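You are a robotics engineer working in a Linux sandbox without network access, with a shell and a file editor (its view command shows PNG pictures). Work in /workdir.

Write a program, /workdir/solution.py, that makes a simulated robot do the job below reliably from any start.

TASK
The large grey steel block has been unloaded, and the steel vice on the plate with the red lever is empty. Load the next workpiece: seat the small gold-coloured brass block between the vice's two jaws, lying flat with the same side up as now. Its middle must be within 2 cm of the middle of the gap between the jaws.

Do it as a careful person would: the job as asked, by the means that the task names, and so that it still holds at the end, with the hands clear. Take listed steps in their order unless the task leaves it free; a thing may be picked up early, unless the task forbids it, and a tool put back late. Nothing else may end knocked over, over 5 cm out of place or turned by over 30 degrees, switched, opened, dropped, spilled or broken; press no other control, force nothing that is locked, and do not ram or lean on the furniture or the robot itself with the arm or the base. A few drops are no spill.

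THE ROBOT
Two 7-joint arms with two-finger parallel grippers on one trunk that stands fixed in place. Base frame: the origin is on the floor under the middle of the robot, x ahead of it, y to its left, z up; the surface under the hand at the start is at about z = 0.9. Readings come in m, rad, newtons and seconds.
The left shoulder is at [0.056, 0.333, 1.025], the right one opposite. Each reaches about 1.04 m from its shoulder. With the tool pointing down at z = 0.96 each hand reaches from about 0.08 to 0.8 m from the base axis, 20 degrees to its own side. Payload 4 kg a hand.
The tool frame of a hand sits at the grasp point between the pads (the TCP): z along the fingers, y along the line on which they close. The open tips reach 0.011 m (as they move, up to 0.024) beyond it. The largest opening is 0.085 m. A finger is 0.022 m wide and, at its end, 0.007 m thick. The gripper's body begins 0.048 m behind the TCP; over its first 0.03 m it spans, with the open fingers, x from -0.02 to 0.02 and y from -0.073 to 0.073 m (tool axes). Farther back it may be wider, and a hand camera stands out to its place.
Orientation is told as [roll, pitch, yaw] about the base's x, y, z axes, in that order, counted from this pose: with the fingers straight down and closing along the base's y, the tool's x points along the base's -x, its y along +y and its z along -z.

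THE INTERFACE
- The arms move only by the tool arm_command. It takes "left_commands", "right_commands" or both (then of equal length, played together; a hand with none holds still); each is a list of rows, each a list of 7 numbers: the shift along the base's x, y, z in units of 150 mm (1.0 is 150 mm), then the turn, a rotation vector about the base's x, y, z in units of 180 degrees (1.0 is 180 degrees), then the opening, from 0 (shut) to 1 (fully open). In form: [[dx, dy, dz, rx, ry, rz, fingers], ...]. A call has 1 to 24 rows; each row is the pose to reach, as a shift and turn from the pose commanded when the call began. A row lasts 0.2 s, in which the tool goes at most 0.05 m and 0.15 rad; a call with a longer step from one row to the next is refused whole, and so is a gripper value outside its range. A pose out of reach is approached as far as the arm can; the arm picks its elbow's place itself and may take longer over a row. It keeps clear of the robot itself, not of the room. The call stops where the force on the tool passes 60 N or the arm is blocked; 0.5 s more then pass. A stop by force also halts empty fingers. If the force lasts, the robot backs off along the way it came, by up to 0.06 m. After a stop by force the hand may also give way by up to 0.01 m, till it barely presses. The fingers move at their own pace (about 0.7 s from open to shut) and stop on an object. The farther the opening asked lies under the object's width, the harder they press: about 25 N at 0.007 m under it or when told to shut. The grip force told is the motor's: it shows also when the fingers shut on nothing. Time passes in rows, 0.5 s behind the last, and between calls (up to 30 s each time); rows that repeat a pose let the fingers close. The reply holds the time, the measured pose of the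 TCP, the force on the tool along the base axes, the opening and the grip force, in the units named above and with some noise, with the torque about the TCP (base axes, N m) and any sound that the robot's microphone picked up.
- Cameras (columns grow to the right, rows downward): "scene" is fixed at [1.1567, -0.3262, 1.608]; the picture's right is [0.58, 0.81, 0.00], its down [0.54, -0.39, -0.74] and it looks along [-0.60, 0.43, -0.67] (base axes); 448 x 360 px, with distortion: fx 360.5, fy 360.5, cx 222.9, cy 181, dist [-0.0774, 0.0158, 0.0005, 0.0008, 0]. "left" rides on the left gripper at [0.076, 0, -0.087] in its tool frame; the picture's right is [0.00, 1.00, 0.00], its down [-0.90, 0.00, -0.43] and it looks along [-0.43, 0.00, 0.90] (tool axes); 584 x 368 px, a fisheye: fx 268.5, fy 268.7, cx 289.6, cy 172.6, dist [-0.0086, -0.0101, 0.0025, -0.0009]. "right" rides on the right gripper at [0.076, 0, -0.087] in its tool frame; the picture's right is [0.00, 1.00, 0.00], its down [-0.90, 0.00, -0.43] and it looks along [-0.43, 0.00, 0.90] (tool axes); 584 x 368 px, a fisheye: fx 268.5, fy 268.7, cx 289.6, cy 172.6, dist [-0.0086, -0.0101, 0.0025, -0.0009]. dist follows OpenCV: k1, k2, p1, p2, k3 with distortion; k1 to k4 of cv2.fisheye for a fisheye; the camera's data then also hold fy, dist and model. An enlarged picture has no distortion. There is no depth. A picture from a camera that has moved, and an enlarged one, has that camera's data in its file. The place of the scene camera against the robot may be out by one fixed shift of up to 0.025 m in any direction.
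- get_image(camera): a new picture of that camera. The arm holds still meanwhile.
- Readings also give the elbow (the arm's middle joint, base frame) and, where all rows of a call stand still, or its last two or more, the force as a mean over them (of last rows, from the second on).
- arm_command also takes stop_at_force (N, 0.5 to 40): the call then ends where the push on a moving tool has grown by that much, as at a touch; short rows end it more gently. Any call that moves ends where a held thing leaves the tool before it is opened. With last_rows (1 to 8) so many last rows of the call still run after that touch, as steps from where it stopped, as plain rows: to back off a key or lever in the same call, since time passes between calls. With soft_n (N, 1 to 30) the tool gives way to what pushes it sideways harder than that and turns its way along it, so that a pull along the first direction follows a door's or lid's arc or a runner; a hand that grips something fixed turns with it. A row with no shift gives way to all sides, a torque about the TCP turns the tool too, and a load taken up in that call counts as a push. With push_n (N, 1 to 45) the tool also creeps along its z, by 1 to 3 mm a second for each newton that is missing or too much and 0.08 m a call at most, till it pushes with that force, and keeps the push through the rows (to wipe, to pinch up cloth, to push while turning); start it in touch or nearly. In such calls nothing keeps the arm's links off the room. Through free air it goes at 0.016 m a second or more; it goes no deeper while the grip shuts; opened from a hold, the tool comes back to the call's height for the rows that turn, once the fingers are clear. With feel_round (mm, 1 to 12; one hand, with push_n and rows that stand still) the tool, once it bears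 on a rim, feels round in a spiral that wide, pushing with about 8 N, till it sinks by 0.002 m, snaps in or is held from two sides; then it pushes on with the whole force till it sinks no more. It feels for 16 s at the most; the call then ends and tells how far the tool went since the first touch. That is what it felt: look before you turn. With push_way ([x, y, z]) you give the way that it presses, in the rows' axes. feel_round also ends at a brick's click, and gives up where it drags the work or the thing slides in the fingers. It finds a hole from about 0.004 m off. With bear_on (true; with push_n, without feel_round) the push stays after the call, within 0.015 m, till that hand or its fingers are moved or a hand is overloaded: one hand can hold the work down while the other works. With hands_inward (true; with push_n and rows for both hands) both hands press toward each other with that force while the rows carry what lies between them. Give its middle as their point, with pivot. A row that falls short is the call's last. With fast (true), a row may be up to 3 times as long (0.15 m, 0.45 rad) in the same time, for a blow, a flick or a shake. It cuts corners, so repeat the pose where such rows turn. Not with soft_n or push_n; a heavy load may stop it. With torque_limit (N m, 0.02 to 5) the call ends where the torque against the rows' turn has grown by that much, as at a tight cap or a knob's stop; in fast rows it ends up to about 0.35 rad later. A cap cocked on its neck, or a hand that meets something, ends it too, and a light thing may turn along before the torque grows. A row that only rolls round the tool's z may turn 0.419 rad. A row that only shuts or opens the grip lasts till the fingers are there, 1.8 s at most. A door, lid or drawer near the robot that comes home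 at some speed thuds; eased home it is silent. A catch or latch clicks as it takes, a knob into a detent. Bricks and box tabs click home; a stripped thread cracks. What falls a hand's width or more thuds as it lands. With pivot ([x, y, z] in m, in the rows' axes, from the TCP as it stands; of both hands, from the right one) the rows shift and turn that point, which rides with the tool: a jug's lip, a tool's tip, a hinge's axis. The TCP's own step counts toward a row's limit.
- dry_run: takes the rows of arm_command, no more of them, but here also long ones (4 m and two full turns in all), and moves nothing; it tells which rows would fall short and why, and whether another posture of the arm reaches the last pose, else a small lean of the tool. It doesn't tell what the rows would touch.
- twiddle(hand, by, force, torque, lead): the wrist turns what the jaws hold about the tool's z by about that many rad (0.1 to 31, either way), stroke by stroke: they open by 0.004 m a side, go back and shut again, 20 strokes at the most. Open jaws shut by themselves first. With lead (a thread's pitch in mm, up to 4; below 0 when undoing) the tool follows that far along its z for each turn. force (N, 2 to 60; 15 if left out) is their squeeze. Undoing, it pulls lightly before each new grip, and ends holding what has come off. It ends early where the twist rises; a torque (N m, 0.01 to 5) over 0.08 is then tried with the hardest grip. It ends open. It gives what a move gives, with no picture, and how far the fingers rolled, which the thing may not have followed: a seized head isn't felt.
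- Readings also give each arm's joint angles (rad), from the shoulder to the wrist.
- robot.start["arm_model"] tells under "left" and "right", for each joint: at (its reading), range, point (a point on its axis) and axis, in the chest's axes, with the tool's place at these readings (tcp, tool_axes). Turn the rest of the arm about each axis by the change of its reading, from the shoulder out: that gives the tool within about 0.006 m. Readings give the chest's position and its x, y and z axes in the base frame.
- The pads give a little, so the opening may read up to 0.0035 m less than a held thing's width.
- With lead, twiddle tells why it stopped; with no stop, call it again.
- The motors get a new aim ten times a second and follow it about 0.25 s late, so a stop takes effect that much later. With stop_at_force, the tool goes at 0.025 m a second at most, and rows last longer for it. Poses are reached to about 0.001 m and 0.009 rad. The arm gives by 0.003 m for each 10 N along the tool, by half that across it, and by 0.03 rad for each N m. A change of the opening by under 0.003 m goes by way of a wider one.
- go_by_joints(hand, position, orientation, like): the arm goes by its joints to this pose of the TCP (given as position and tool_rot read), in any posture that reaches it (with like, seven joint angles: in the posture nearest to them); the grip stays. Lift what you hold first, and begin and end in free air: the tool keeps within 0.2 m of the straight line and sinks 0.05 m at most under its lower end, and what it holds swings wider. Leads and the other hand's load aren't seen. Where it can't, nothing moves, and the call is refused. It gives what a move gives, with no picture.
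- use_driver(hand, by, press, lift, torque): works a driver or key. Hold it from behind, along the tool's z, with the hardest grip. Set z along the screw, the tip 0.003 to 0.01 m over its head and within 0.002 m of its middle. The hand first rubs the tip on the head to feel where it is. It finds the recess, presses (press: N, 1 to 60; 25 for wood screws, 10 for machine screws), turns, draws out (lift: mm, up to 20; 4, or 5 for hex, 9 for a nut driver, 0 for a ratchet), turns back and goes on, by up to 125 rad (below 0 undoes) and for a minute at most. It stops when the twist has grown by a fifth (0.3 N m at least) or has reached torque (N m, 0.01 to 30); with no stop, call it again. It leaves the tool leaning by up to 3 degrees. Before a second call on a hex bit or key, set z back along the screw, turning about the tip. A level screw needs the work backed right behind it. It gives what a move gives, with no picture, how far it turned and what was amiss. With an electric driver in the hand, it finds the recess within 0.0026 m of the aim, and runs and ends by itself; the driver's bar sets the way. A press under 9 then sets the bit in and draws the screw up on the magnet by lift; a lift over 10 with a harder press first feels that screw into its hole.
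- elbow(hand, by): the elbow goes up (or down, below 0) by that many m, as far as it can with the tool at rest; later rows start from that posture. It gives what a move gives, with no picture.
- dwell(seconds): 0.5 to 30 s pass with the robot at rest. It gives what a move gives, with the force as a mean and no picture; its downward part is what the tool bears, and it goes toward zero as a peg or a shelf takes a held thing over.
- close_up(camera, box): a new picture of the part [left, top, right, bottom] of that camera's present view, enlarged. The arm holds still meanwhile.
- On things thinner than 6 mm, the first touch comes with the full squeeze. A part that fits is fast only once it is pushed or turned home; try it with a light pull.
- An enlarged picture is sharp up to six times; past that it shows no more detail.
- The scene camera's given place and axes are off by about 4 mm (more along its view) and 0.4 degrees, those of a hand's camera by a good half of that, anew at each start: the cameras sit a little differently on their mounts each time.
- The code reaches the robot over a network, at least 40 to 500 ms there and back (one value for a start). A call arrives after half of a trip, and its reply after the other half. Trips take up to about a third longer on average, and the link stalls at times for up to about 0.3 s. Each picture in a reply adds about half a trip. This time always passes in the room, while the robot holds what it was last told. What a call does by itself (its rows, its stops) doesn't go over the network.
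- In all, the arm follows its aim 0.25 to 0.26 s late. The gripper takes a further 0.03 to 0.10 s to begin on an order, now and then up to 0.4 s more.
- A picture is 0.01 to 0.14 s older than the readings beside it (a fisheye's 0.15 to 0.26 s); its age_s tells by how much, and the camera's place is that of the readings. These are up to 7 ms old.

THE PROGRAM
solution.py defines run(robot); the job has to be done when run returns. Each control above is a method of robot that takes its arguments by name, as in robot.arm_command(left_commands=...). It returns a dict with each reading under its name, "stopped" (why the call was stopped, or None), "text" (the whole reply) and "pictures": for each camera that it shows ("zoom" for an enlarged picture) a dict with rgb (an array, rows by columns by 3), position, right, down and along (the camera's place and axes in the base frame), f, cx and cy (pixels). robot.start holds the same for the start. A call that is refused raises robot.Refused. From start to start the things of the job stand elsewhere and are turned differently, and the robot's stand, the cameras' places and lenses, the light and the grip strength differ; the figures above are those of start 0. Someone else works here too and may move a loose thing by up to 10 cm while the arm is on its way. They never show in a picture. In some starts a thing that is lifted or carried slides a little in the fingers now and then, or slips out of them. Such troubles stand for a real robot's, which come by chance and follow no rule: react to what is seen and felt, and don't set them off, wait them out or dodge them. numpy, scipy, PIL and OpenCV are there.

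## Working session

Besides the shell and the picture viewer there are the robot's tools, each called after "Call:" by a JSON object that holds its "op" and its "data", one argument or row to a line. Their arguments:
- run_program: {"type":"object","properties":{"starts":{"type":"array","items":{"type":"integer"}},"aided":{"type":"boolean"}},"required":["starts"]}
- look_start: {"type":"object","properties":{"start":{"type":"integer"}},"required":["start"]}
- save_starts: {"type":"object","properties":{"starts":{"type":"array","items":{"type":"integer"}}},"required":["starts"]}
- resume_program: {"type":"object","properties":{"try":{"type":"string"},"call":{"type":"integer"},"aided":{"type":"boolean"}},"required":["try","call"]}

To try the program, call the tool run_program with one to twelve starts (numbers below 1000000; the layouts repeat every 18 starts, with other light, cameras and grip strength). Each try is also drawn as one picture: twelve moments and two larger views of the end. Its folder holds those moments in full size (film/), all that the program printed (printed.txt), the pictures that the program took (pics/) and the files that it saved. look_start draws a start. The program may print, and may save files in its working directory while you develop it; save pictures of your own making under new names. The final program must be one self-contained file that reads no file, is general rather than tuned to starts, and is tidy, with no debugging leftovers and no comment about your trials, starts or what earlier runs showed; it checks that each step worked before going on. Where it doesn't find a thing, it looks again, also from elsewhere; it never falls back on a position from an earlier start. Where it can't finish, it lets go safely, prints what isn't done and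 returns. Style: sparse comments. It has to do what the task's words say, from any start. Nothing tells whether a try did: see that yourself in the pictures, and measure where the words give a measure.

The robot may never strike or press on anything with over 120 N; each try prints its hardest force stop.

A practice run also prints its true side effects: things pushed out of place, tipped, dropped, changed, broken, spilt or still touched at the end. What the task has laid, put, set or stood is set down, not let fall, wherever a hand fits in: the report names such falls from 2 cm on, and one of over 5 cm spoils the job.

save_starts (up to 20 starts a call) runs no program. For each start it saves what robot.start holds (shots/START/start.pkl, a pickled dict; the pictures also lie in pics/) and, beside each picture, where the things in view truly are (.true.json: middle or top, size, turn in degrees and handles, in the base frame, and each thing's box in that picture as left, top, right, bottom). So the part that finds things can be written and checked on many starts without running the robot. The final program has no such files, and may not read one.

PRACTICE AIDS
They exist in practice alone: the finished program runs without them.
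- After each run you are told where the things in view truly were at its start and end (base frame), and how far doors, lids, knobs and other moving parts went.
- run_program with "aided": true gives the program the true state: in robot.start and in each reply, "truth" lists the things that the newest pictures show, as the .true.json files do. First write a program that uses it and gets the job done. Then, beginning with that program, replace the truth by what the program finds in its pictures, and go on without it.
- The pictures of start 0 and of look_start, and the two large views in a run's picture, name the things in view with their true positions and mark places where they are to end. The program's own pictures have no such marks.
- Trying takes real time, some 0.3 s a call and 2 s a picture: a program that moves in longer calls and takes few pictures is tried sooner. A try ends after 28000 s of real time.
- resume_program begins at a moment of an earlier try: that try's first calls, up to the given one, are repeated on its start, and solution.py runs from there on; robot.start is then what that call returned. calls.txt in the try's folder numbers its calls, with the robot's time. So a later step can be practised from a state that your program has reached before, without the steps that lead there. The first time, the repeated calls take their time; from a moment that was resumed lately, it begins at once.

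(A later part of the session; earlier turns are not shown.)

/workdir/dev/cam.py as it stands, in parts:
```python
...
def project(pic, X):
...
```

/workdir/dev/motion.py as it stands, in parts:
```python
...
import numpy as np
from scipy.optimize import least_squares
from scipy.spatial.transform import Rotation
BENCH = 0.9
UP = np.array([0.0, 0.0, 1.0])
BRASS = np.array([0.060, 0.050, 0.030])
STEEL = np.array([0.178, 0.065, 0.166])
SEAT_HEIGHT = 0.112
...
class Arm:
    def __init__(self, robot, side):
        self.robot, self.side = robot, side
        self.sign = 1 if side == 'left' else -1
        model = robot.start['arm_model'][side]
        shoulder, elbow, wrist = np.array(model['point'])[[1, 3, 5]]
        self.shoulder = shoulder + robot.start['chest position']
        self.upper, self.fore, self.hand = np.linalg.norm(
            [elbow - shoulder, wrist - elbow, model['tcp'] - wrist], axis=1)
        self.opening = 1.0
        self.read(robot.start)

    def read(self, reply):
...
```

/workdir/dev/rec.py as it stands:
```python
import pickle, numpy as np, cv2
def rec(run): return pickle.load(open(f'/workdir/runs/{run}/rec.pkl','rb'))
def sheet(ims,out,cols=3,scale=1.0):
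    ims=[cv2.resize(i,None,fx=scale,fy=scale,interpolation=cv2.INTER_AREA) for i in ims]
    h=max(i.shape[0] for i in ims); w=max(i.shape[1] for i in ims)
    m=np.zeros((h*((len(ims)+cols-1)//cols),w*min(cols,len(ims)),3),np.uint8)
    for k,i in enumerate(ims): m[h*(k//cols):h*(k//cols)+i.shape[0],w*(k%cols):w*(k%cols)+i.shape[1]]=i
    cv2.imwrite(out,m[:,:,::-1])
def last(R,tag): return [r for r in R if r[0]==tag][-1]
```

View /tmp/m.png

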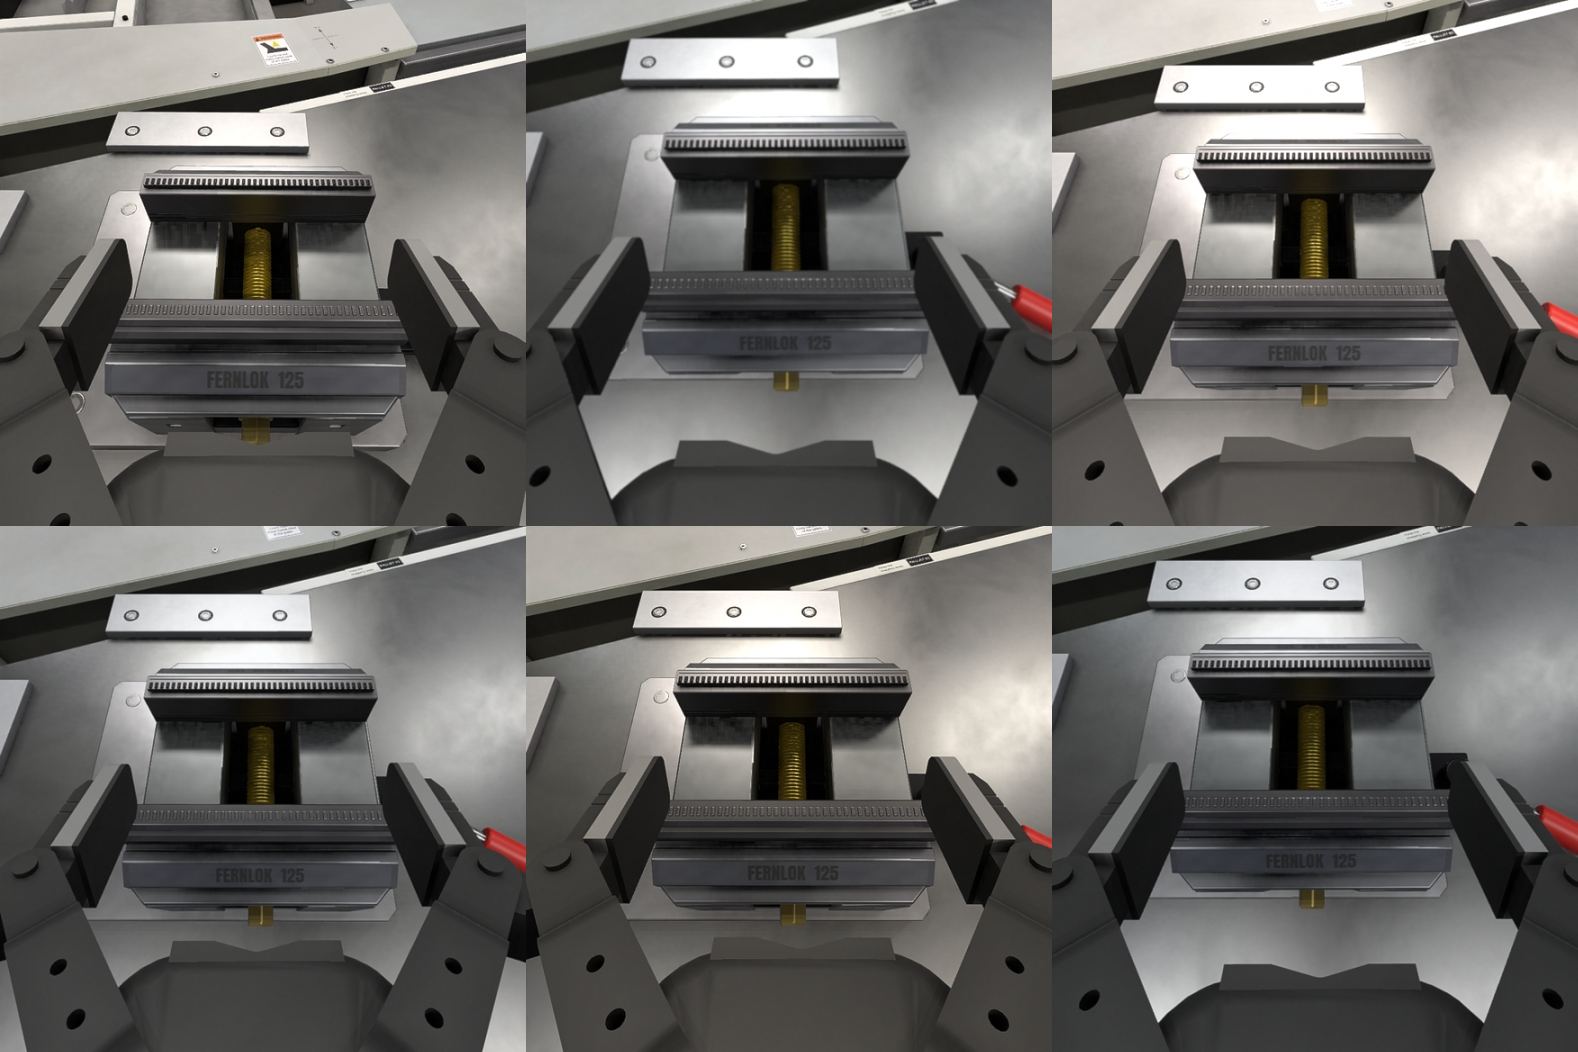

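```bash
cd /workdir; cat > dev/ov.py <<'E'
import sys; sys.path.insert(0,'/workdir/dev')
from rec import *
from cam import project
def heading(a): return np.array([np.cos(a),np.sin(a),0])
def overlay(pic, segs, box, scale, gamma=0.6, color=(255,0,0)):
    l,t,r,b=box
    im=((pic['rgb'][t:b,l:r]/255.)**gamma*255).astype(np.uint8)
    im=cv2.resize(im,None,fx=scale,fy=scale,interpolation=cv2.INTER_CUBIC)
    for s in segs:
        P=s[0]+np.linspace(0,1,12)[:,None]*(s[1]-s[0])
        for x,y in project(pic,P): cv2.circle(im,(int(round((x-l+.5)*scale-.5)),int(round((y-t+.5)*scale-.5))),1,color,-1)
    return im
def place(segs, seat, az):
    R=np.array([heading(az),heading(az+np.pi/2),[0,0,1]])
    return np.array(segs)/1000@R+seat
E
python3 - <<'E'
import sys; sys.path.insert(0,'dev')
from ov import *
R=rec('011_start25'); r=last(R,'vice_near_zoom'); seat=np.array(r[2]['vice jaws']['top']); az=np.radians(-19)
segs=[]
for s in (1,-1):
    segs+=[[(s*28.4,-62.5,0),(s*28.4,62.5,0)],[(s*43.4,-62.5,0),(s*43.4,62.5,0)],[(28.4,s*62.5,0),(43.4,s*62.5,0)],[(28.4,s*62.5,0),(28.4,s*62.5,-27)],[(-28,s*62.5,-27),(28,s*62.5,-27)],[(-28,s*21.5,-27),(28,s*21.5,-27)]]
segs+=[[(28.4,-62.5,-27),(28.4,62.5,-27)]]
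im=overlay(r[1],place(segs,seat,az),(120,130,460,470),4)
cv2.imwrite('/tmp/m.png',im[:,:,::-1])
E
```

```text
(no output)
```

View /tmp/m.png

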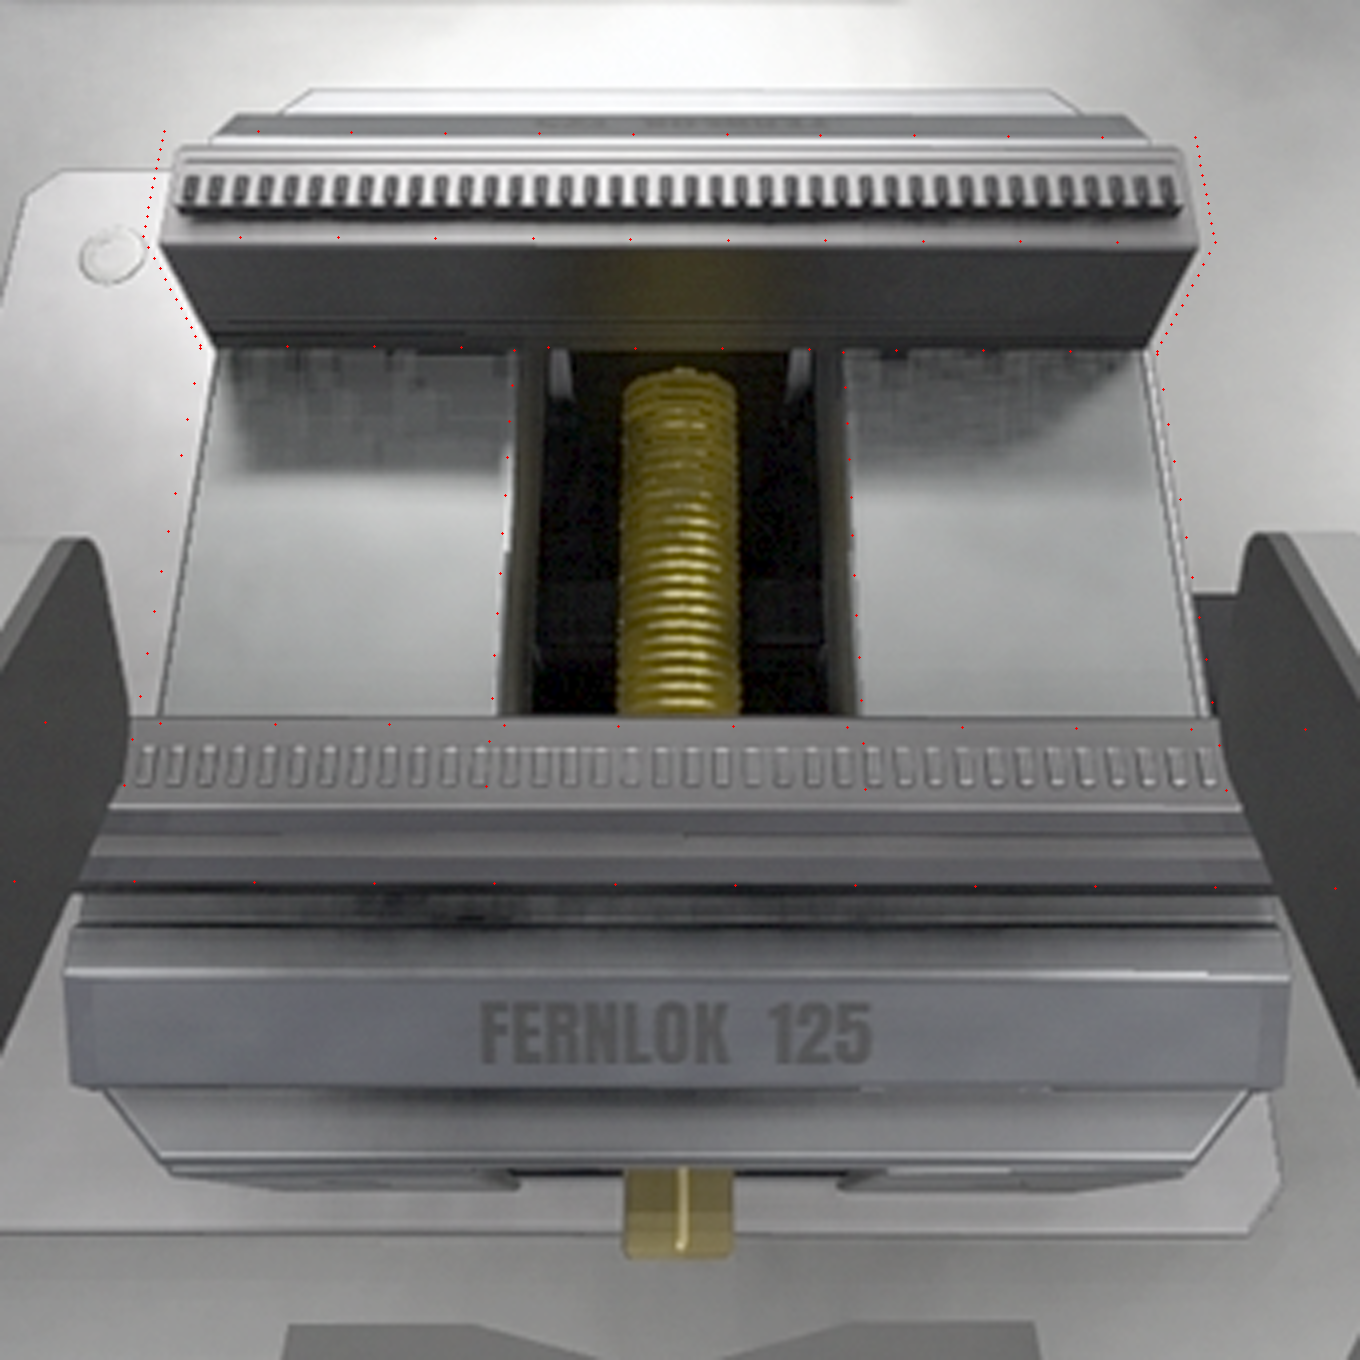

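```bash
cd /workdir; cat > dev/vision.py <<'E'


class Shape:
    """Points along a thing's edges, with the faces that meet there."""

    def __init__(self, edges, spacing):
        rows = []
        for start, end, *faces in np.array(edges, float):
            length = np.linalg.norm(end - start)
            count = max(2, round(length / spacing))
            rows += [[start + (end - start) * (k + 0.5) / count, (end - start) / length, *faces] for k in range(count)]
        rows = np.array(rows)
        self.points, self.tangents, self.faces = rows[:, 0], rows[:, 1], rows[:, 2:]


def box_edges(size, centre=(0, 0, 0), top_only=False):
    edges = []
    for along, first, second in np.eye(3)[[[0, 1, 2], [1, 0, 2], [2, 0, 1]]]:
        for one, two in itertools.product((first, -first), (second, -second)):
            middle = centre + (one + two) * size / 2
            if two[2] > 0 or not top_only:
                edges.append([middle - along * size / 2, middle + along * size / 2, one, two])
    return edges


def frame(places):
    """A place is x, y, z, yaw, pitch, roll."""
    return Rotation.from_euler('ZYX', np.asarray(places)[..., 3:]).as_matrix()


class View:
    def __init__(self, picture, hidden=()):
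        self.picture = picture
        self.origin = np.array(picture['position'], float)
        self.axes = np.array([picture[key] for key in ('right', 'down', 'along')], float)
        rgb = picture['rgb'].astype(np.float32)
        lit = rgb[(rgb.min(2) > 25) & (rgb.max(2) < 240)]
        self.rgb = rgb / np.median(lit / lit.mean(1, keepdims=True), axis=0)
        clear = np.ones(rgb.shape[:2], np.uint8)
        if picture.get('model') == 'fisheye':
            rows, columns = np.indices(clear.shape)
            clear[np.hypot(columns - picture['cx'], rows - picture['cy']) > 1.03 * picture['f']] = 0
        for points in hidden:
            cv2.fillConvexPoly(clear, cv2.convexHull(self.project(points).astype(np.int32)), 0)
        self.clear = cv2.erode(clear, np.ones((5, 5), np.uint8), borderValue=0).astype(np.float32)
        self.slopes = {}

    def project(self, points):
        picture = self.picture
        x, y, z = np.moveaxis((points - self.origin) @ self.axes.T, -1, 0)
        k = picture.get('dist')
        if picture.get('model') == 'fisheye':
            radius = np.hypot(x, y) + 1e-9
            angle = np.minimum(np.arctan2(radius, z), 1.5)
            scale = angle * np.polyval([*k[::-1], 1], angle ** 2) / radius
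        else:
            scale = 1 / np.maximum(z, 1e-3)
            if k is not None:
                scale = scale * np.polyval([k[4], k[1], k[0], 1], np.minimum((x ** 2 + y ** 2) * scale ** 2, 1))
        return np.stack([picture['cx'] + picture['f'] * scale * x,
                         picture['cy'] + picture.get('fy', picture['f']) * scale * y], -1).astype(np.float32)

    def sample(self, image, points):
        return cv2.remap(image, self.project(points), None, cv2.INTER_LINEAR)

    def slope(self, blur, golden):
        if (blur, golden) not in self.slopes:
            grey = self.rgb.mean(2)
            image = self.rgb[..., 0] - self.rgb[..., 2] if golden else grey
            image = cv2.GaussianBlur(image, (0, 0), blur)
            scale = blur / 8 / (cv2.GaussianBlur(grey, (0, 0), 4 + 2 * blur) + 30)
            self.slopes[blur, golden] = np.dstack([cv2.Sobel(image, -1, 1, 0) * scale,
                                                   cv2.Sobel(image, -1, 0, 1) * scale, self.clear])
        return self.slopes[blur, golden]

    def match(self, shape, places, blur, golden=False):
        """How well the shape's visible edges lie on the picture's, from 0 to 1, for each place."""
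        axes = frame(places).transpose(0, 2, 1)
        points = shape.points @ axes + places[:, None, :3]
        pixels = self.project(points)
        way = self.project(points + 0.001 * shape.tangents @ axes) - pixels
        way /= np.linalg.norm(way, axis=-1, keepdims=True) + 1e-9
        dx, dy, clear = np.moveaxis(cv2.remap(self.slope(blur, golden), pixels, None, cv2.INTER_CUBIC), -1, 0)
        edge = np.maximum(0, np.abs(dx * way[..., 1] - dy * way[..., 0]) - np.abs(dx * way[..., 0] + dy * way[..., 1]))
        eye = np.einsum('mij,mj->mi', axes, self.origin - places[:, :3])
        facing = np.einsum('mj,nfj->mnf', eye, shape.faces) - np.einsum('nj,nfj->nf', shape.points, shape.faces)
        seen = (facing.max(-1) > 0) * clear
        return (seen * edge / (edge + 0.06)).sum(1) / np.maximum(seen.sum(1), 0.4 * len(shape.points))

    def best(self, shape, places, blur, count, golden=False):
        scores = np.concatenate([self.match(shape, part, blur, golden)
                                 for part in np.array_split(places, len(places) // 2000 + 1)])
        return places[np.argsort(-scores)[:count]]

    def fit(self, shape, place, spread, blurs, golden=False):
        """Cross-entropy search round a place, from a blurred picture to a sharp one."""
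        random = np.random.default_rng(0)
        tries = place + random.normal(size=(500, 6)) * spread
        for blur in np.repeat(blurs, 4):
            elite = self.best(shape, tries, blur, 20, golden)
            mix = random.normal(size=(150, len(elite))) / np.sqrt(len(elite))
            tries = np.vstack([elite[:3], elite[:8].mean(0) + 1.4 * mix @ (elite - elite.mean(0))])
        return self.match(shape, elite[:1], blurs[-1], golden)[0], elite[0]
E
cat > dev/lib.py <<'E'
import sys, glob, time, os
sys.path.insert(0,'/workdir/dev')
from rec import *
log=lambda *a:None
exec(open('/workdir/dev/motion.py').read()); exec(open('/workdir/dev/vision.py').read())
np.set_printoptions(precision=2,suppress=True,linewidth=200)
RUNS=sorted(os.path.basename(os.path.dirname(p)) for p in glob.glob('/workdir/runs/01[01]_*/rec.pkl'))
AZ=np.radians(-19)
def draw(view,shape,place,box=None,scale=2,gamma=0.7,im=None,color=(255,0,0)):
    rgb=view.picture['rgb']; l,t,r,b=box or (0,0,rgb.shape[1],rgb.shape[0])
    if im is None:
        im=((rgb[t:b,l:r]/255.)**gamma*255*(0.6+0.4*view.clear[t:b,l:r,None])).astype(np.uint8)
        im=cv2.resize(im,None,fx=scale,fy=scale,interpolation=cv2.INTER_CUBIC)
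    R=frame(place); eye=R.T@(view.origin-place[:3])
    seen=np.einsum('nj,nfj->nf',eye-shape.points,shape.faces).max(1)>0
    for x,y in view.project(shape.points[seen]@R.T+place[:3]): cv2.circle(im,(int(round((x-l+.5)*scale-.5)),int(round((y-t+.5)*scale-.5))),1,color,-1)
    return im
def tblock(r):
    b=r[2]['brass blank']; return np.array([*b['centre'],np.radians(b['yaw']),0,0])
def tvice(r): return np.array([*r[2]['vice jaws']['top'],AZ,0,0])
E
cat > dev/t1.py <<'E'
from lib import *
TOP=Shape(box_edges(BRASS,top_only=True),0.004)
def jaw(a=28.4,L=62.5,d=27,s=21.5):
    e=[[(a,-L,0),(a,L,0)],[(-a,-L+8,0),(-a,-s-3,0)],[(-a,L-8,0),(-a,s+3,0)]]
    for k in (1,-1):
        e+=[[(a,k*L,-1),(a,k*L,-d+1)]]*2+[[(-10,k*s,-d),(25,k*s,-d)],[(a,k*(s+3),-d),(a,k*(L-3),-d)]]
    return Shape([[np.array(p)/1000,np.array(q)/1000,UP,UP] for p,q in e],0.004)
if __name__=='__main__':
  J=jaw(); rows=[]
  for run in RUNS:
    R=rec(run); out=[]
    rng=np.random.default_rng(1)
    for tag in ('vice_far_zoom','vice_near_zoom'):
        r=last(R,tag); v=View(r[1]); T=tvice(r); t=time.time()
        s,p=v.fit(J,T+rng.normal(size=6)*[.002,.002,.002,.01,0,0],[.004,.004,.003,.02,0,0],(4,2,1.2,1.2))
        out+=[s,*((p-T)[:3]@frame(T)*1000),np.degrees(p[3]-T[3])]
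    r=last(R,'gripped'); v=View(r[1]); T=tblock(r); T[3]=r[4]['pose'][3]; t=time.time()
    s,p=v.fit(TOP,T+rng.normal(size=6)*[.002,.002,.002,.01,.03,0],[.004,.004,.004,.01,.05,0],(12,6,3,1.5),True)
    out+=[s,*((p-T)[:3]@frame(T)*1000),*np.degrees(p[3:5]-T[3:5]),time.time()-t]
    rows.append(out); print(run[4:].ljust(8),np.array(out))
  rows=np.array(rows); print(rows.mean(0)); d=rows[:,6:10]-rows[:,11:15]; print(d.mean(0),d.std(0)); d=rows[:,6:10]-rows[:,1:5]; print(d.mean(0),d.std(0))
E
cd dev; python3 t1.py
```

```text
start0   [ 0.71  0.46  0.82 -4.41  0.01  0.71  0.46  0.69 -5.78 -0.25  0.7  -0.86 -0.23 -4.01 -0.03 -0.39  0.11]
start1   [ 0.68  2.78  0.38 -4.01 -0.19  0.74  2.11  0.8  -3.07 -0.21  0.69  1.09  0.13 -1.89 -0.04 -0.82  0.12]
start13  [ 0.72  1.17 -1.44 -2.93  0.15  0.74  1.34 -1.46 -3.59  0.27  0.58  1.43 -0.8  -1.45  0.5  -3.32  0.11]
start8   [ 0.71  0.57  2.1  -2.94  0.08  0.76 -0.28  1.78 -0.91  0.    0.67 -0.12  1.76 -1.39 -0.39 -0.66  0.1 ]
start20  [ 0.72  0.19  1.27  2.08  0.05  0.74 -0.03  0.84  1.3   0.16  0.7  -1.32  1.11  2.28 -0.44 -0.54  0.1 ]
start21  [ 0.64  1.26  0.43 -0.9   0.12  0.69  0.8   0.74 -0.63 -0.06  0.71 -0.07  0.24  1.71 -0.59 -0.59  0.11]
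start22  [ 0.68  1.02 -0.79 -3.9  -0.06  0.75 -0.52 -0.43 -1.13 -0.19  0.7  -0.65 -0.71 -0.78 -0.28 -0.78  0.11]
start23  [ 0.7   6.99  0.33 -4.96 -0.2   0.75  5.79  0.33 -2.84 -0.35  0.7   5.67  0.39 -2.28  0.25 -0.55  0.11]
start24  [ 0.73  2.37 -2.26 -1.68  0.14  0.74  2.49 -2.59 -3.14  0.24  0.71  2.45 -1.47 -2.46  0.27 -0.65  0.12]
start25  [ 0.75  3.39 -0.27 -5.91  0.36  0.75  3.32 -0.34 -7.33  0.18  0.72  1.97  0.6  -6.61  0.35 -0.85  0.12]
start27  [ 0.69  5.61  0.96 -6.51 -0.01  0.77  3.87  1.48 -4.71 -0.03  0.72  3.45  1.51 -4.52 -0.32 -0.9   0.12]
start28  [ 0.72  4.06 -3.76 -2.95 -0.39  0.76  4.13 -3.32 -3.24 -0.38  0.71  3.38 -3.63 -2.37  0.32 -0.7   0.12]
start29  [ 0.73  3.58 -1.19 -2.99 -0.12  0.76  2.73 -1.27 -1.58 -0.1   0.72  1.82 -0.99 -1.82 -0.44 -0.71  0.12]
start30  [ 0.73 -2.23 -0.13 -1.01 -0.7   0.74 -1.7  -0.24 -2.4  -0.27  0.71 -2.48 -0.24 -1.08 -0.23 -0.89  0.11]
start32  [ 0.74  1.05 -1.41  0.34  0.32  0.72  0.6  -1.14 -0.94  0.09  0.71 -1.22 -0.68  1.97 -0.5  -0.85  0.11]
start33  [ 0.7   0.94  3.98 -2.43  0.11  0.76 -0.2   4.1   0.07 -0.06  0.71 -0.89  3.98  0.25 -0.17 -0.52  0.1 ]
[ 0.71  2.08 -0.06 -2.82 -0.02  0.74  1.56 -0.   -2.49 -0.06  0.7   0.85  0.06 -1.53 -0.11 -0.86  0.11]
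[ 0.7  -0.06 -0.97  0.05] [0.56 0.54 0.91 0.38]
[-0.52  0.06  0.32 -0.04] [0.64 0.29 1.54 0.17]
```

```bash
cd /workdir/dev; python3 - <<'E'
s=open('vision.py').read()
a=s.index("    def fit(self")
s=s[:a]+'''    def fit(self, shape, place, spread, blurs, golden=False):
        """Random search round a place, then a polish from a blurred picture to a sharp one."""
        free = np.diag(spread)[np.nonzero(spread)]
        tries = place + np.random.default_rng(0).normal(size=(1500, len(free))) @ free
        found = []
        for place in self.best(shape, tries, blurs[0], 3, golden):
            for blur in blurs:
                steps = np.vstack([np.zeros(len(free)), np.eye(len(free)), -np.eye(len(free))]) * 0.02

                def loss(move):
                    scores = -100 * self.match(shape, place + (move + steps) @ free, blur, golden)
                    return scores[0], np.subtract(*np.split(scores[1:], 2)) / 0.04

                result = minimize(loss, steps[0], jac=True, method='L-BFGS-B', bounds=[(-2, 2)] * len(free),
                                  options={'maxfun': 40})
                place = place + result.x @ free
            found.append((-result.fun / 100, place))
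        return max(found, key=lambda fit: fit[0])
'''
open('vision.py','w').write(s)
s=open('motion.py').read().replace("from scipy.optimize import least_squares","from scipy.optimize import minimize")
open('motion.py','w').write(s)
E
sed -i 's/(4,2,1.2,1.2)/(4,2,1.2)/' t1.py; python3 t1.py
```

```text
start0   [ 0.71  0.32  0.82 -4.17  0.03  0.73 -0.39  0.74 -3.61 -0.14  0.7  -0.87 -0.23 -4.   -0.02 -0.38  0.21]
start1   [ 0.73  1.34  0.59 -1.4  -0.37  0.76  1.68  0.56 -1.92 -0.14  0.69  1.02  0.11 -1.75 -0.07 -0.61  0.22]
start13  [ 0.72  1.24 -1.48 -3.    0.21  0.74  1.36 -1.44 -3.61  0.26  0.62  1.07 -0.85 -1.76  0.25 -1.91  0.22]
start8   [ 0.75 -0.25  2.1  -1.21  0.08  0.76 -0.03  1.57 -1.65  0.21  0.67 -0.15  1.75 -1.28 -0.36 -0.56  0.22]
start20  [ 0.72  0.41  1.27  2.03 -0.22  0.74 -0.13  0.89  1.61  0.18  0.7  -1.31  1.11  2.28 -0.43 -0.57  0.21]
start21  [ 0.71  0.13  0.74  1.85 -0.55  0.75 -0.23  0.58  2.35 -0.24  0.71 -0.09  0.25  1.76 -0.61 -0.61  0.21]
start22  [ 0.74 -0.84 -0.35 -0.05 -0.31  0.76 -0.7  -0.37 -0.43 -0.21  0.7  -0.64 -0.7  -0.77 -0.27 -0.84  0.21]
start23  [ 0.72  6.62  0.35 -3.9  -0.21  0.75  5.67  0.33 -2.5  -0.31  0.7   5.68  0.39 -2.31  0.27 -0.6   0.21]
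start24  [ 0.73  2.18 -2.34 -1.3   0.29  0.74  2.35 -2.43 -2.5   0.19  0.71  2.41 -1.46 -2.4   0.28 -0.51  0.2 ]
start25  [ 0.75  3.28 -0.33 -5.73  0.39  0.76  2.92 -0.35 -6.21  0.27  0.72  1.97  0.6  -6.58  0.28 -0.82  0.19]
start27  [ 0.75  3.87  1.13 -3.19  0.01  0.78  3.64  1.51 -3.91 -0.1   0.72  3.46  1.51 -4.52 -0.35 -0.96  0.2 ]
start28  [ 0.73  3.45 -3.56 -1.49 -0.27  0.77  3.64 -3.48 -1.79 -0.21  0.71  3.34 -3.63 -2.33  0.31 -0.62  0.19]
start29  [ 0.75  2.94 -1.38 -1.71  0.07  0.76  2.74 -1.3  -1.52 -0.09  0.71  1.77 -1.   -1.78 -0.51 -0.54  0.21]
start30  [ 0.73 -2.12 -0.36 -1.22 -0.59  0.76 -2.5  -0.02 -0.52 -0.36  0.71 -2.48 -0.23 -1.06 -0.2  -0.93  0.2 ]
start32  [ 0.76  0.19 -1.53  1.98  0.32  0.76 -0.11 -1.46  1.34  0.25  0.71 -1.19 -0.69  1.96 -0.52 -0.99  0.22]
start33  [ 0.74 -0.36  4.02  0.11 -0.08  0.76 -0.22  4.08  0.21 -0.03  0.71 -0.89  3.99  0.3  -0.2  -0.67  0.21]
[ 0.73  1.4  -0.02 -1.4  -0.08  0.76  1.23 -0.04 -1.54 -0.03  0.7   0.82  0.06 -1.52 -0.13 -0.76  0.21]
[ 0.41 -0.09 -0.03  0.1 ] [0.44 0.52 0.63 0.37]
[-0.17 -0.02 -0.14  0.05] [0.37 0.22 0.64 0.17]
```

```bash
cd /workdir/dev; cat > t2.py <<'E'
from t1 import *
ims=[]
for run in ('010_start13','011_start25'):
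    R=rec(run); r=last(R,'gripped'); v=View(r[1]); T=tblock(r); T[3]=r[4]['pose'][3]
    s,p=v.fit(TOP,T,[.004,.004,.004,.01,.05,0],(12,6,3,1.5),True)
    ims.append(draw(v,TOP,p,(100,60,484,500),2))
sheet(ims,'/tmp/m.png',2)
E
python3 t2.py
```

```text
(no output)
```

View /tmp/m.png

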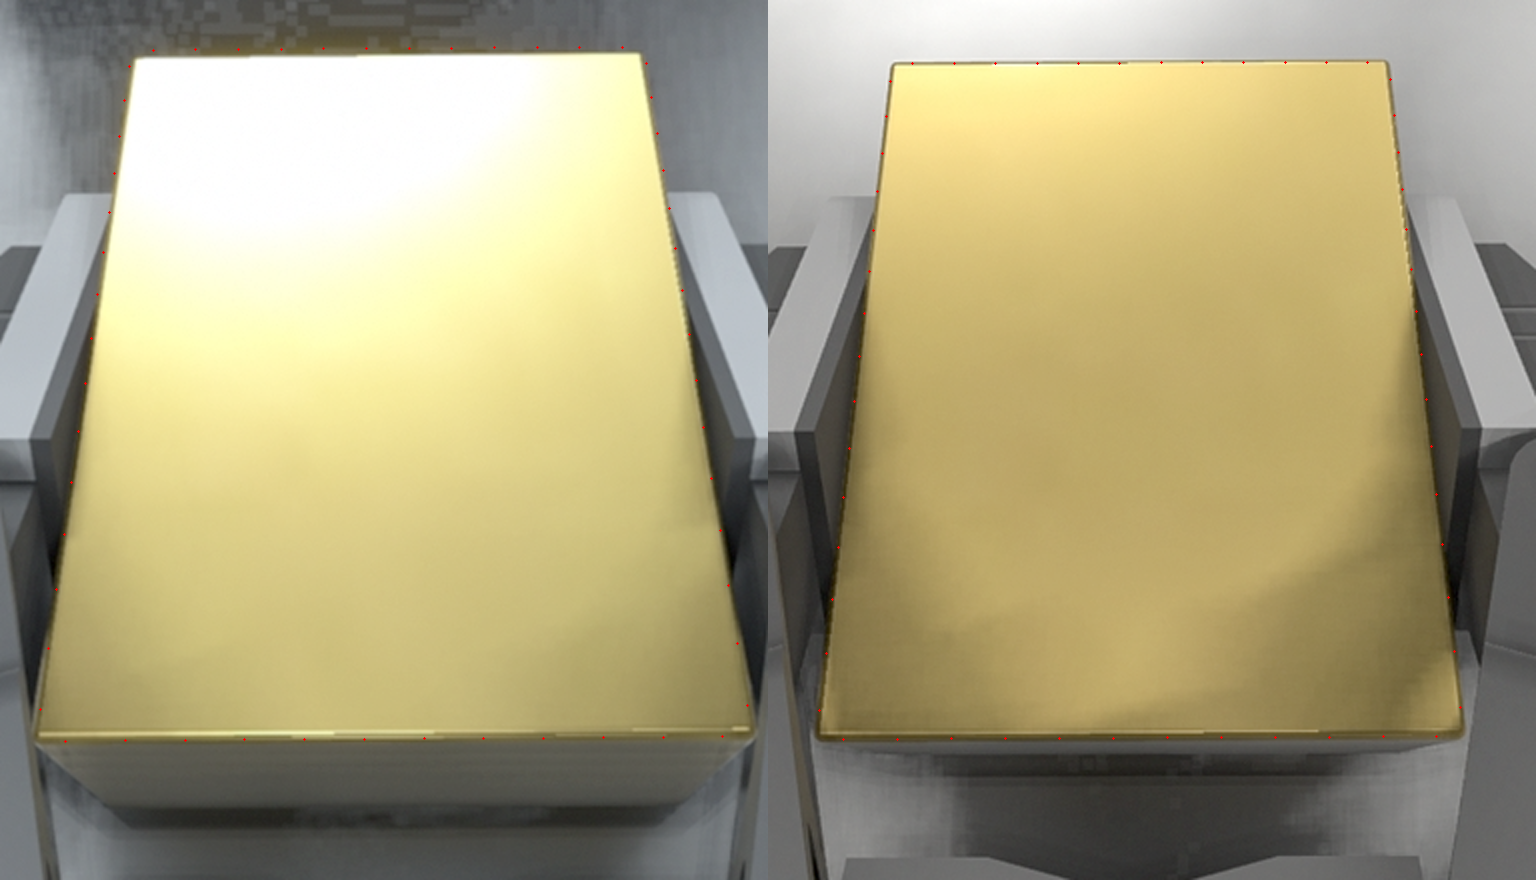

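```bash
cd /workdir/dev; python3 - <<'E'
s=open('vision.py').read()
a=s.index("    def slope(self"); b=s.index("    def best(self")
s=s[:a]+'''    def slope(self, blur):
        if blur not in self.slopes:
            grey = self.rgb.mean(2)
            image = cv2.GaussianBlur(np.dstack([grey, self.rgb[..., 0] - self.rgb[..., 2]]), (0, 0), blur)
            scale = blur / 8 / (cv2.GaussianBlur(grey, (0, 0), 4 + 2 * blur) + 30)
            self.slopes[blur] = np.dstack([cv2.Sobel(image, -1, 1, 0), cv2.Sobel(image, -1, 0, 1)]) * scale[..., None]
        return self.slopes[blur]

    def match(self, shape, places, blur):
        """How well the shape's visible edges lie on the picture's, from 0 to 1, for each place."""
        axes = frame(places).transpose(0, 2, 1)
        points = shape.points @ axes + places[:, None, :3]
        pixels = self.project(points)
        way = self.project(points + 0.001 * shape.tangents @ axes) - pixels
        x, y = np.split(way / (np.linalg.norm(way, axis=-1, keepdims=True) + 1e-9), 2, -1)
        dx, dy = np.split(cv2.remap(self.slope(blur), pixels, None, cv2.INTER_CUBIC), 2, -1)
        edge = np.maximum(0, np.linalg.norm(dx * y - dy * x, axis=-1) - np.linalg.norm(dx * x + dy * y, axis=-1))
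        eye = np.einsum('mij,mj->mi', axes, self.origin - places[:, :3])
        facing = np.einsum('mj,nfj->mnf', eye, shape.faces) - np.einsum('nj,nfj->nf', shape.points, shape.faces)
        seen = (facing.max(-1) > 0) * cv2.remap(self.clear, pixels, None, cv2.INTER_LINEAR)
        return (seen * edge / (edge + 0.06)).sum(1) / np.maximum(seen.sum(1), 0.4 * len(shape.points))

'''+s[b:]
s=s.replace(", golden=False","").replace(", golden","")
open('vision.py','w').write(s)
E
sed -i 's/,True)/)/' t1.py t2.py; python3 t1.py | cut -c1-9,71-200 | head -16; python3 t1.py | tail -3
```

```text
start0    0.75 -0.58 -0.27 -4.23 -0.06 -0.76  0.29]
start1    0.76  1.43  0.24 -2.37  0.32 -1.06  0.31]
start13   0.82  0.86 -0.94 -2.31  0.37 -0.39  0.29]
start8    0.76  0.23  1.82 -1.46 -0.27 -1.15  0.29]
start20   0.74 -1.24  1.09  2.12 -0.54 -0.87  0.32]
start21   0.74  0.15  0.21  1.26 -0.63 -0.36  0.27]
start22   0.75 -0.26 -0.74 -1.12 -0.27 -1.03  0.28]
start23   0.73  5.89  0.36 -2.78  0.26 -0.72  0.27]
start24   0.76  2.68 -1.48 -3.02  0.44 -0.47  0.29]
start25   0.77  2.21  0.59 -7.12  0.46 -0.51  0.3 ]
start27   0.75  3.55  1.47 -4.88 -0.36 -1.5   0.28]
start28   0.76  3.49 -3.67 -2.76  0.32 -0.03  0.3 ]
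start29   0.74  1.88 -1.05 -1.96 -0.56 -0.99  0.3 ]
start30   0.75 -2.44 -0.2  -1.44 -0.01 -1.45  0.28]
start32   0.74 -1.2  -0.73  1.89 -0.59 -1.04  0.27]
start33   0.76 -0.61  4.03 -0.28  0.06 -0.44  0.27]
[ 0.73  1.38 -0.03 -1.38 -0.08  0.76  1.25 -0.01 -1.59 -0.04  0.75  1.    0.05 -1.9  -0.07 -0.8   0.28]
[ 0.25 -0.06  0.31  0.03] [0.49 0.52 0.62 0.43]
[-0.14  0.01 -0.21  0.04] [0.37 0.23 0.64 0.17]
```

```bash
cd /workdir/dev; cat > t3.py <<'E'
from lib import *
def hull(position, axes, gap):
    half=gap/2
    finger=np.array([[x,y,z] for xs,ys,z in [(0.013,(half-0.001,half+0.009),0.018),(0.016,(half-0.001,half+0.026),-0.025),(0.021,(0.01,half/2+0.056),-0.06),(0.021,(0.01,half/2+0.056),-0.09)] for x in (xs,-xs) for y in ys])
    body=np.array(list(itertools.product((0.024,-0.03),(0.045,0,-0.045),(-0.046,-0.09))))
    return [position+p@axes.T for p in (finger,finger*[1,-1,1],body)]
def hview(r): return View(r[1],hull(r[4]['pose'][:3],r[4]['axes'],r[4]['width']))
mm=lambda *a:np.array(a)/1000
VB=box_edges(mm(15,125,27),mm(35.9,0,-13.5))+box_edges(mm(15,125,27),mm(-35.9,0,-13.5))+box_edges(mm(140,125,50),mm(0,0,-52))+box_edges(mm(174,206,20),mm(13,20,-92))
if __name__=='__main__':
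    R=rec('011_start25'); ims=[]
    S=Shape(VB,0.005)
    r=last(R,'survey2'); ims.append(draw(hview(r),S,tvice(r),(180,0,420,160),3))
    r=last(R,'scene2'); ims.append(draw(View(r[1]),S,tvice(r),(190,200,430,360),3))
    r=last(R,'vice_far'); ims.append(draw(hview(r),S,tvice(r),(110,100,470,340),2))
    r=last(R,'hover'); ims.append(draw(hview(r),Shape(box_edges(BRASS),.004),tblock(r),None,1.25))
    sheet(ims,'/tmp/m.png',2)
E
python3 t3.py
```

```text
(no output)
```

View /tmp/m.png

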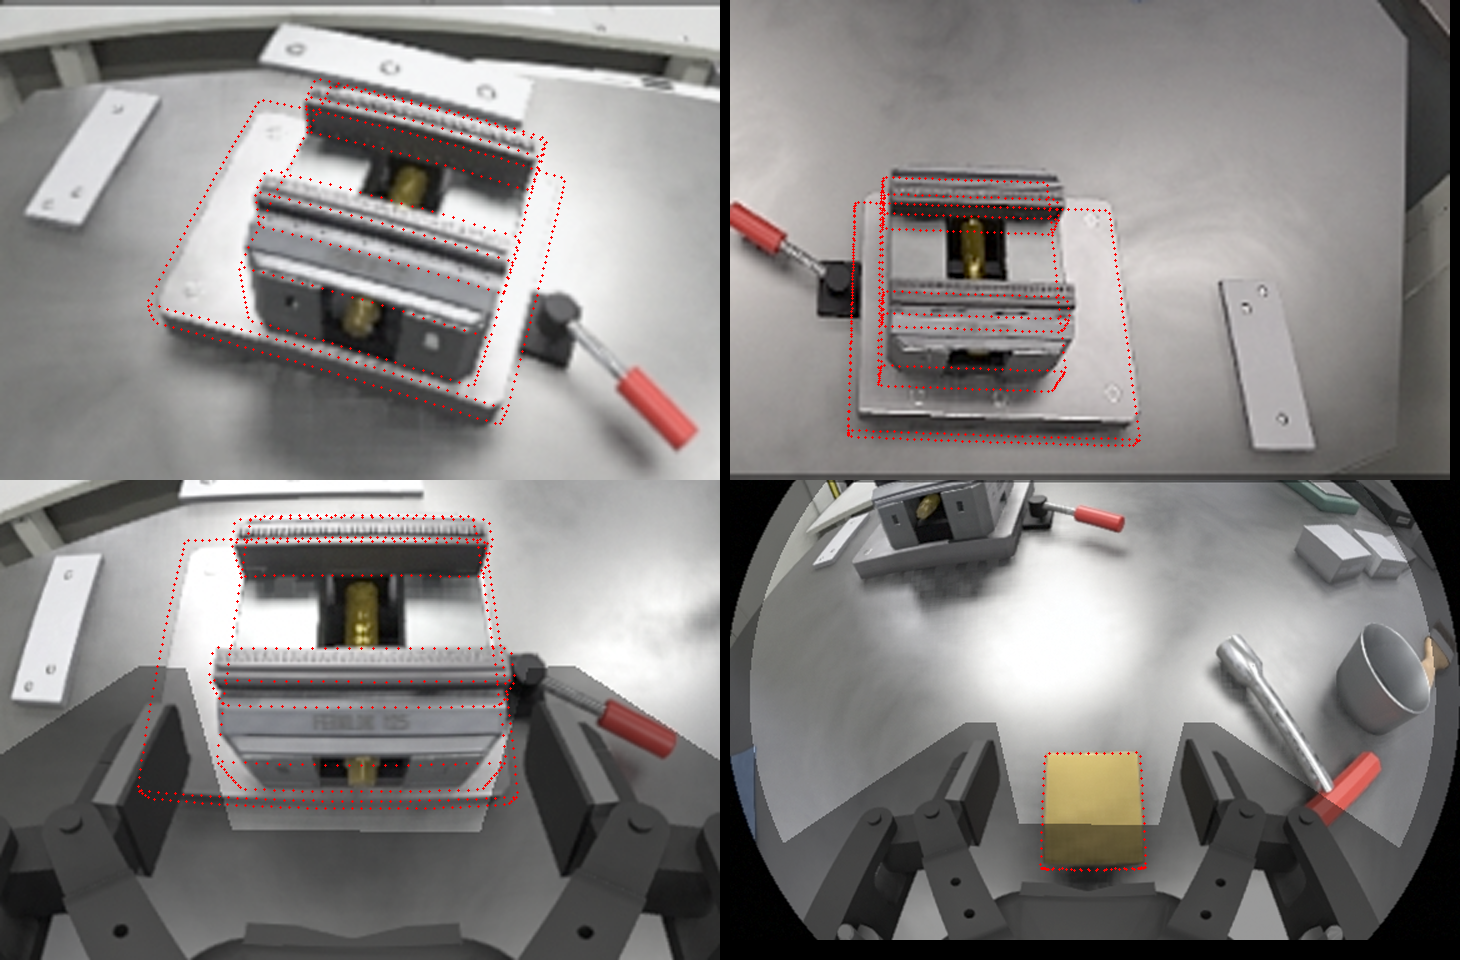

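```bash
cd /workdir/dev; python3 - <<'E'
s=open('vision.py').read()
a=s.index("    def best(self")
s=s[:a]+'''    def best(self, shape, places, blur, count):
        scores = np.concatenate([self.match(shape, part, blur)
                                 for part in np.array_split(places, len(places) // 2000 + 1)])
        return places[np.argsort(-scores)[:count]]

    def fit(self, shape, places, spread, coarse, fine=0.0):
        """Searches round the given places, then polishes on ever sharper pictures. Blurs are in metres."""
        places, free = np.atleast_2d(places), np.diag(spread)[np.nonzero(spread)]
        pixels = self.picture['f'] / np.linalg.norm(places[:, :3].mean(0) - self.origin)
        blurs = sorted({max(1.0, round(blur * pixels * 2) / 2) for blur in (coarse, coarse / 2.5, fine)})[::-1]
        tries = places[:, None] + np.random.default_rng(0).normal(size=(2400 // len(places), len(free))) @ free
        steps = 0.02 * np.vstack([np.zeros(len(free)), np.eye(len(free)), -np.eye(len(free))])

        def loss(move, place, blur):
            scores = -100 * self.match(shape, place + (move + steps) @ free, blur)
            return scores[0], np.subtract(*np.split(scores[1:], 2)) / 0.04

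        fits = []
        for place in self.best(shape, tries.reshape(-1, 6), blurs[0], 3):
            for blur in blurs:
                result = minimize(loss, steps[0], (place, blur), 'L-BFGS-B', True, bounds=[(-2, 2)] * len(free),
                                  options={'maxfun': 40})
                place = place + result.x @ free
            fits.append(Fit(-result.fun / 100, place))
        return max(fits, key=score)

    def blobs(self, mask, height):
        """Middles and areas of a mask's patches, taken to lie at that height."""
        plan = self.sample(mask * self.clear, GRID + height * UP) > 0.5
        _, _, stats, middles = cv2.connectedComponentsWithStats(cv2.dilate(plan.astype(np.uint8), np.ones((3, 3))))
        return [(GRID[0, 0] + [row * CELL, column * CELL, height], area * CELL ** 2)
                for (column, row), area in zip(middles[1:], stats[1:, 4])]

    def gold(self):
        red, green, blue = cv2.split(cv2.GaussianBlur(self.rgb, (0, 0), 0.8))
        return (red - blue > 0.17 * red + 6) & (green - blue > 0.55 * (red - blue)) & (green < 1.08 * red)

    def red(self):
        red, green, blue = cv2.split(self.rgb)
        return (red > 1.6 * np.maximum(green, blue) + 12) & (green - blue < 0.25 * (red - blue))


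def score(fit):
    return fit.score


def turned(point, count, span=2 * np.pi):
    return np.array([[*point, yaw, 0, 0] for yaw in np.linspace(0, span, count, endpoint=False)])


def find_brass(view):
    fits, gold = [Fit(0.0, None)], view.gold().astype(np.float32)
    for middle, area in view.blobs(gold, BENCH + 0.025):
        if 0.0006 < area < 0.012:
            fit = view.fit(BRASS_EDGES, turned(middle - 0.01 * UP, 12, np.pi), [0.008, 0.008, 0.002, 0.12, 0, 0], 0.003)
            face = fit.place[:3] + TOP_FACE @ frame(fit.place).T
            share = view.sample(gold * view.clear, face).sum() / max(view.sample(view.clear, face).sum(), 1)
            fits.append(Fit(fit.score * min(1.0, 0.5 + share), fit.place))
    return max(fits, key=score)


def find_vice(view):
    fits = [Fit(0.0, None)]
    for middle, area in view.blobs(view.red().astype(np.float32), BENCH + SEAT_HEIGHT + LEVER[2]):
        if 0.0003 < area < 0.003:
            places = turned(middle, 90)
            places[:, :3] -= frame(places) @ LEVER
            fits.append(view.fit(VICE_EDGES, places, [0.008, 0.008, 0.003, 0.04, 0, 0], 0.005))
    return max(fits, key=score)


def find_steel(view):
    spots = GRID[::5, ::5].reshape(-1, 3) + (BENCH + STEEL[2] / 2) * UP
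    spots = spots[view.sample(view.clear, spots[:, None])[:, 0] > 0]
    places = (turned(np.zeros(3), 15, np.pi)[:, None] + np.pad(spots, ((0, 0), (0, 3)))).reshape(-1, 6)
    places = view.best(STEEL_EDGES, places, 4.0, 40)
    return max((view.fit(STEEL_EDGES, part, [0.005, 0.005, 0.002, 0.08, 0, 0], 0.004)
                for part in np.split(places, 10)), key=score)


def mm(*values):
    return np.array(values) / 1000


Fit = namedtuple('Fit', 'score place')
CELL = 0.003
GRID = np.pad(np.moveaxis(np.mgrid[0.1:1.25:CELL, -0.7:0.7:CELL], 0, -1), ((0, 0), (0, 0), (0, 1)))
LEVER = mm(-41, -170, -88)
BRASS_EDGES = Shape(box_edges(BRASS), 0.006)
BRASS_TOP = Shape(box_edges(BRASS, top_only=True), 0.004)
TOP_FACE = np.moveaxis(np.mgrid[-0.4:0.4:7j, -0.4:0.4:7j, 0.5:0.5:1j][..., 0], 0, -1) * BRASS
STEEL_EDGES = Shape(box_edges(STEEL), 0.02)
VICE_EDGES = Shape(box_edges(mm(15, 125, 27), mm(35.9, 0, -13.5)) + box_edges(mm(15, 125, 27), mm(-35.9, 0, -13.5))
                   + box_edges(mm(140, 125, 50), mm(0, 0, -52)) + box_edges(mm(174, 206, 20), mm(13, 20, -92))
                   + box_edges(mm(57, 43, 0), mm(0, 0, -27), True), 0.014)


def gripper_outline(position, axes, gap):
    half = gap / 2
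    finger = np.array([[x, y, z] for x, ys, z in [(0.012, (half, half + 0.008), 0.016), (0.013, (half, half + 0.024), -0.028),
                                                  (0.02, (0.012, half / 2 + 0.054), -0.06)]
                       for y in ys for x in (x, -x)] + [[0.02, half / 2 + 0.054, -0.085]])
    body = np.array(list(itertools.product((0.016, -0.03), (0.04, 0, -0.04), (-0.048, -0.085))))
    return [position + points @ axes.T for points in (finger, finger * [1, -1, 1], body)]
'''
open('vision.py','w').write(s)
E
cat >> lib.py <<'E'
def hview(r): return View(r[1],gripper_outline(r[4]['pose'][:3],r[4]['axes'],r[4]['width'])) if r[4] and 'scene' not in r[0] else View(r[1])
def err(p,T,period=2*np.pi):
    if p is None: return 'none'
    return '%5.1f %5.1f %5.1f %5.1f'%(*((p-T)[:3]*1000),np.degrees((p[3]-T[3]+period/2)%period-period/2))
E
cat > t4.py <<'E'
from lib import *
for run in RUNS:
    R=rec(run); o=run[4:].ljust(8); t=time.time()
    for tag in ('scene2','survey1','survey2','vice_far'):
        r=last(R,tag); f=find_vice(hview(r)); o+=' | %.2f %s'%(f.score,err(f.place,tvice(r)).ljust(27))
    print(o,'%.1f'%(time.time()-t))
E
python3 t4.py
```

```text
start0   | 0.45  -9.3 -21.2  -5.7   0.3     | 0.00 none                        | 0.43   3.8   0.2  -4.2   0.6     | 0.00 none                        1.3
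start1   | 0.40 -11.7  -7.2  -3.8   0.1     | 0.00 none                        | 0.47   0.9   0.1  -0.8   0.4     | 0.00 none                        1.2
start13  | 0.45   4.4  -1.1  -2.6   0.8     | 0.00 none                        | 0.43   2.4  -1.6  -4.1   0.3     | 0.00 none                        1.2
start8   | 0.39  27.8   3.5  -6.3  -0.1     | 0.00 none                        | 0.41   2.1   2.5  -3.0   0.4     | 0.00 none                        1.1
start20  | 0.47  -5.7  19.7  -4.3   0.2     | 0.00 none                        | 0.44   5.1   0.4  -0.8   0.3     | 0.42   2.7   0.7  -1.1   0.3     1.7
start21  | 0.50   9.2 -17.7  -5.5   0.2     | 0.00 none                        | 0.44   6.9  -2.1   6.2  -0.6     | 0.39   4.4   0.2  -5.9   0.2     1.8
start22  | 0.36  11.6   6.3  -4.8  -0.6     | 0.00 none                        | 0.41   0.5   0.3  -3.5  -0.4     | 0.00 none                        1.1
start23  | 0.45 -11.5  -9.1  -5.3  -1.2     | 0.00 none                        | 0.44   9.6  -1.7   2.4  -1.1     | 0.41   9.7  -4.3 -11.5   0.3     1.7
start24  | 0.45  -0.1  15.7  -1.9  -0.4     | 0.00 none                        | 0.44   6.0  -2.5   4.8  -0.4     | 0.41   0.4  -2.0   0.7   0.7     1.7
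start25  | 0.49 -10.5   9.3  -6.6   0.5     | 0.00 none                        | 0.44   6.7  -0.9  -0.6  -0.4     | 0.40   5.5  -3.1  -8.1   0.1     1.8
start27  | 0.41   2.3   2.3  -4.3   0.2     | 0.00 none                        | 0.46  11.0  -1.8  -5.6   0.2     | 0.45   6.2  -1.4  -6.9   0.3     1.7
start28  | 0.35 -10.4  11.1  -4.0   0.1     | 0.00 none                        | 0.45   8.4  -6.2   2.1  -1.1     | 0.42   7.1  -9.1 -11.6   0.2     1.7
start29  | 0.49 -22.1   4.2 -10.5   0.9     | 0.00 none                        | 0.43   6.9  -3.9   3.9   0.1     | 0.41   4.3  -2.9  -6.0   0.1     1.8
start30  | 0.42  18.8  -9.0  -0.7  -2.3     | 0.00 none                        | 0.43  -0.2  -0.4  -3.2  -0.7     | 0.00 none                        1.2
start32  | 0.40  -0.6   8.1  -5.0   0.7     | 0.00 none                        | 0.45   6.2  -3.0   6.4   0.4     | 0.44   0.2  -1.3   1.2   1.1     1.7
start33  | 0.44   4.0  -9.3  -6.0   0.0     | 0.00 none                        | 0.46   7.4   2.3   2.6  -1.5     | 0.00 none                        1.1
```

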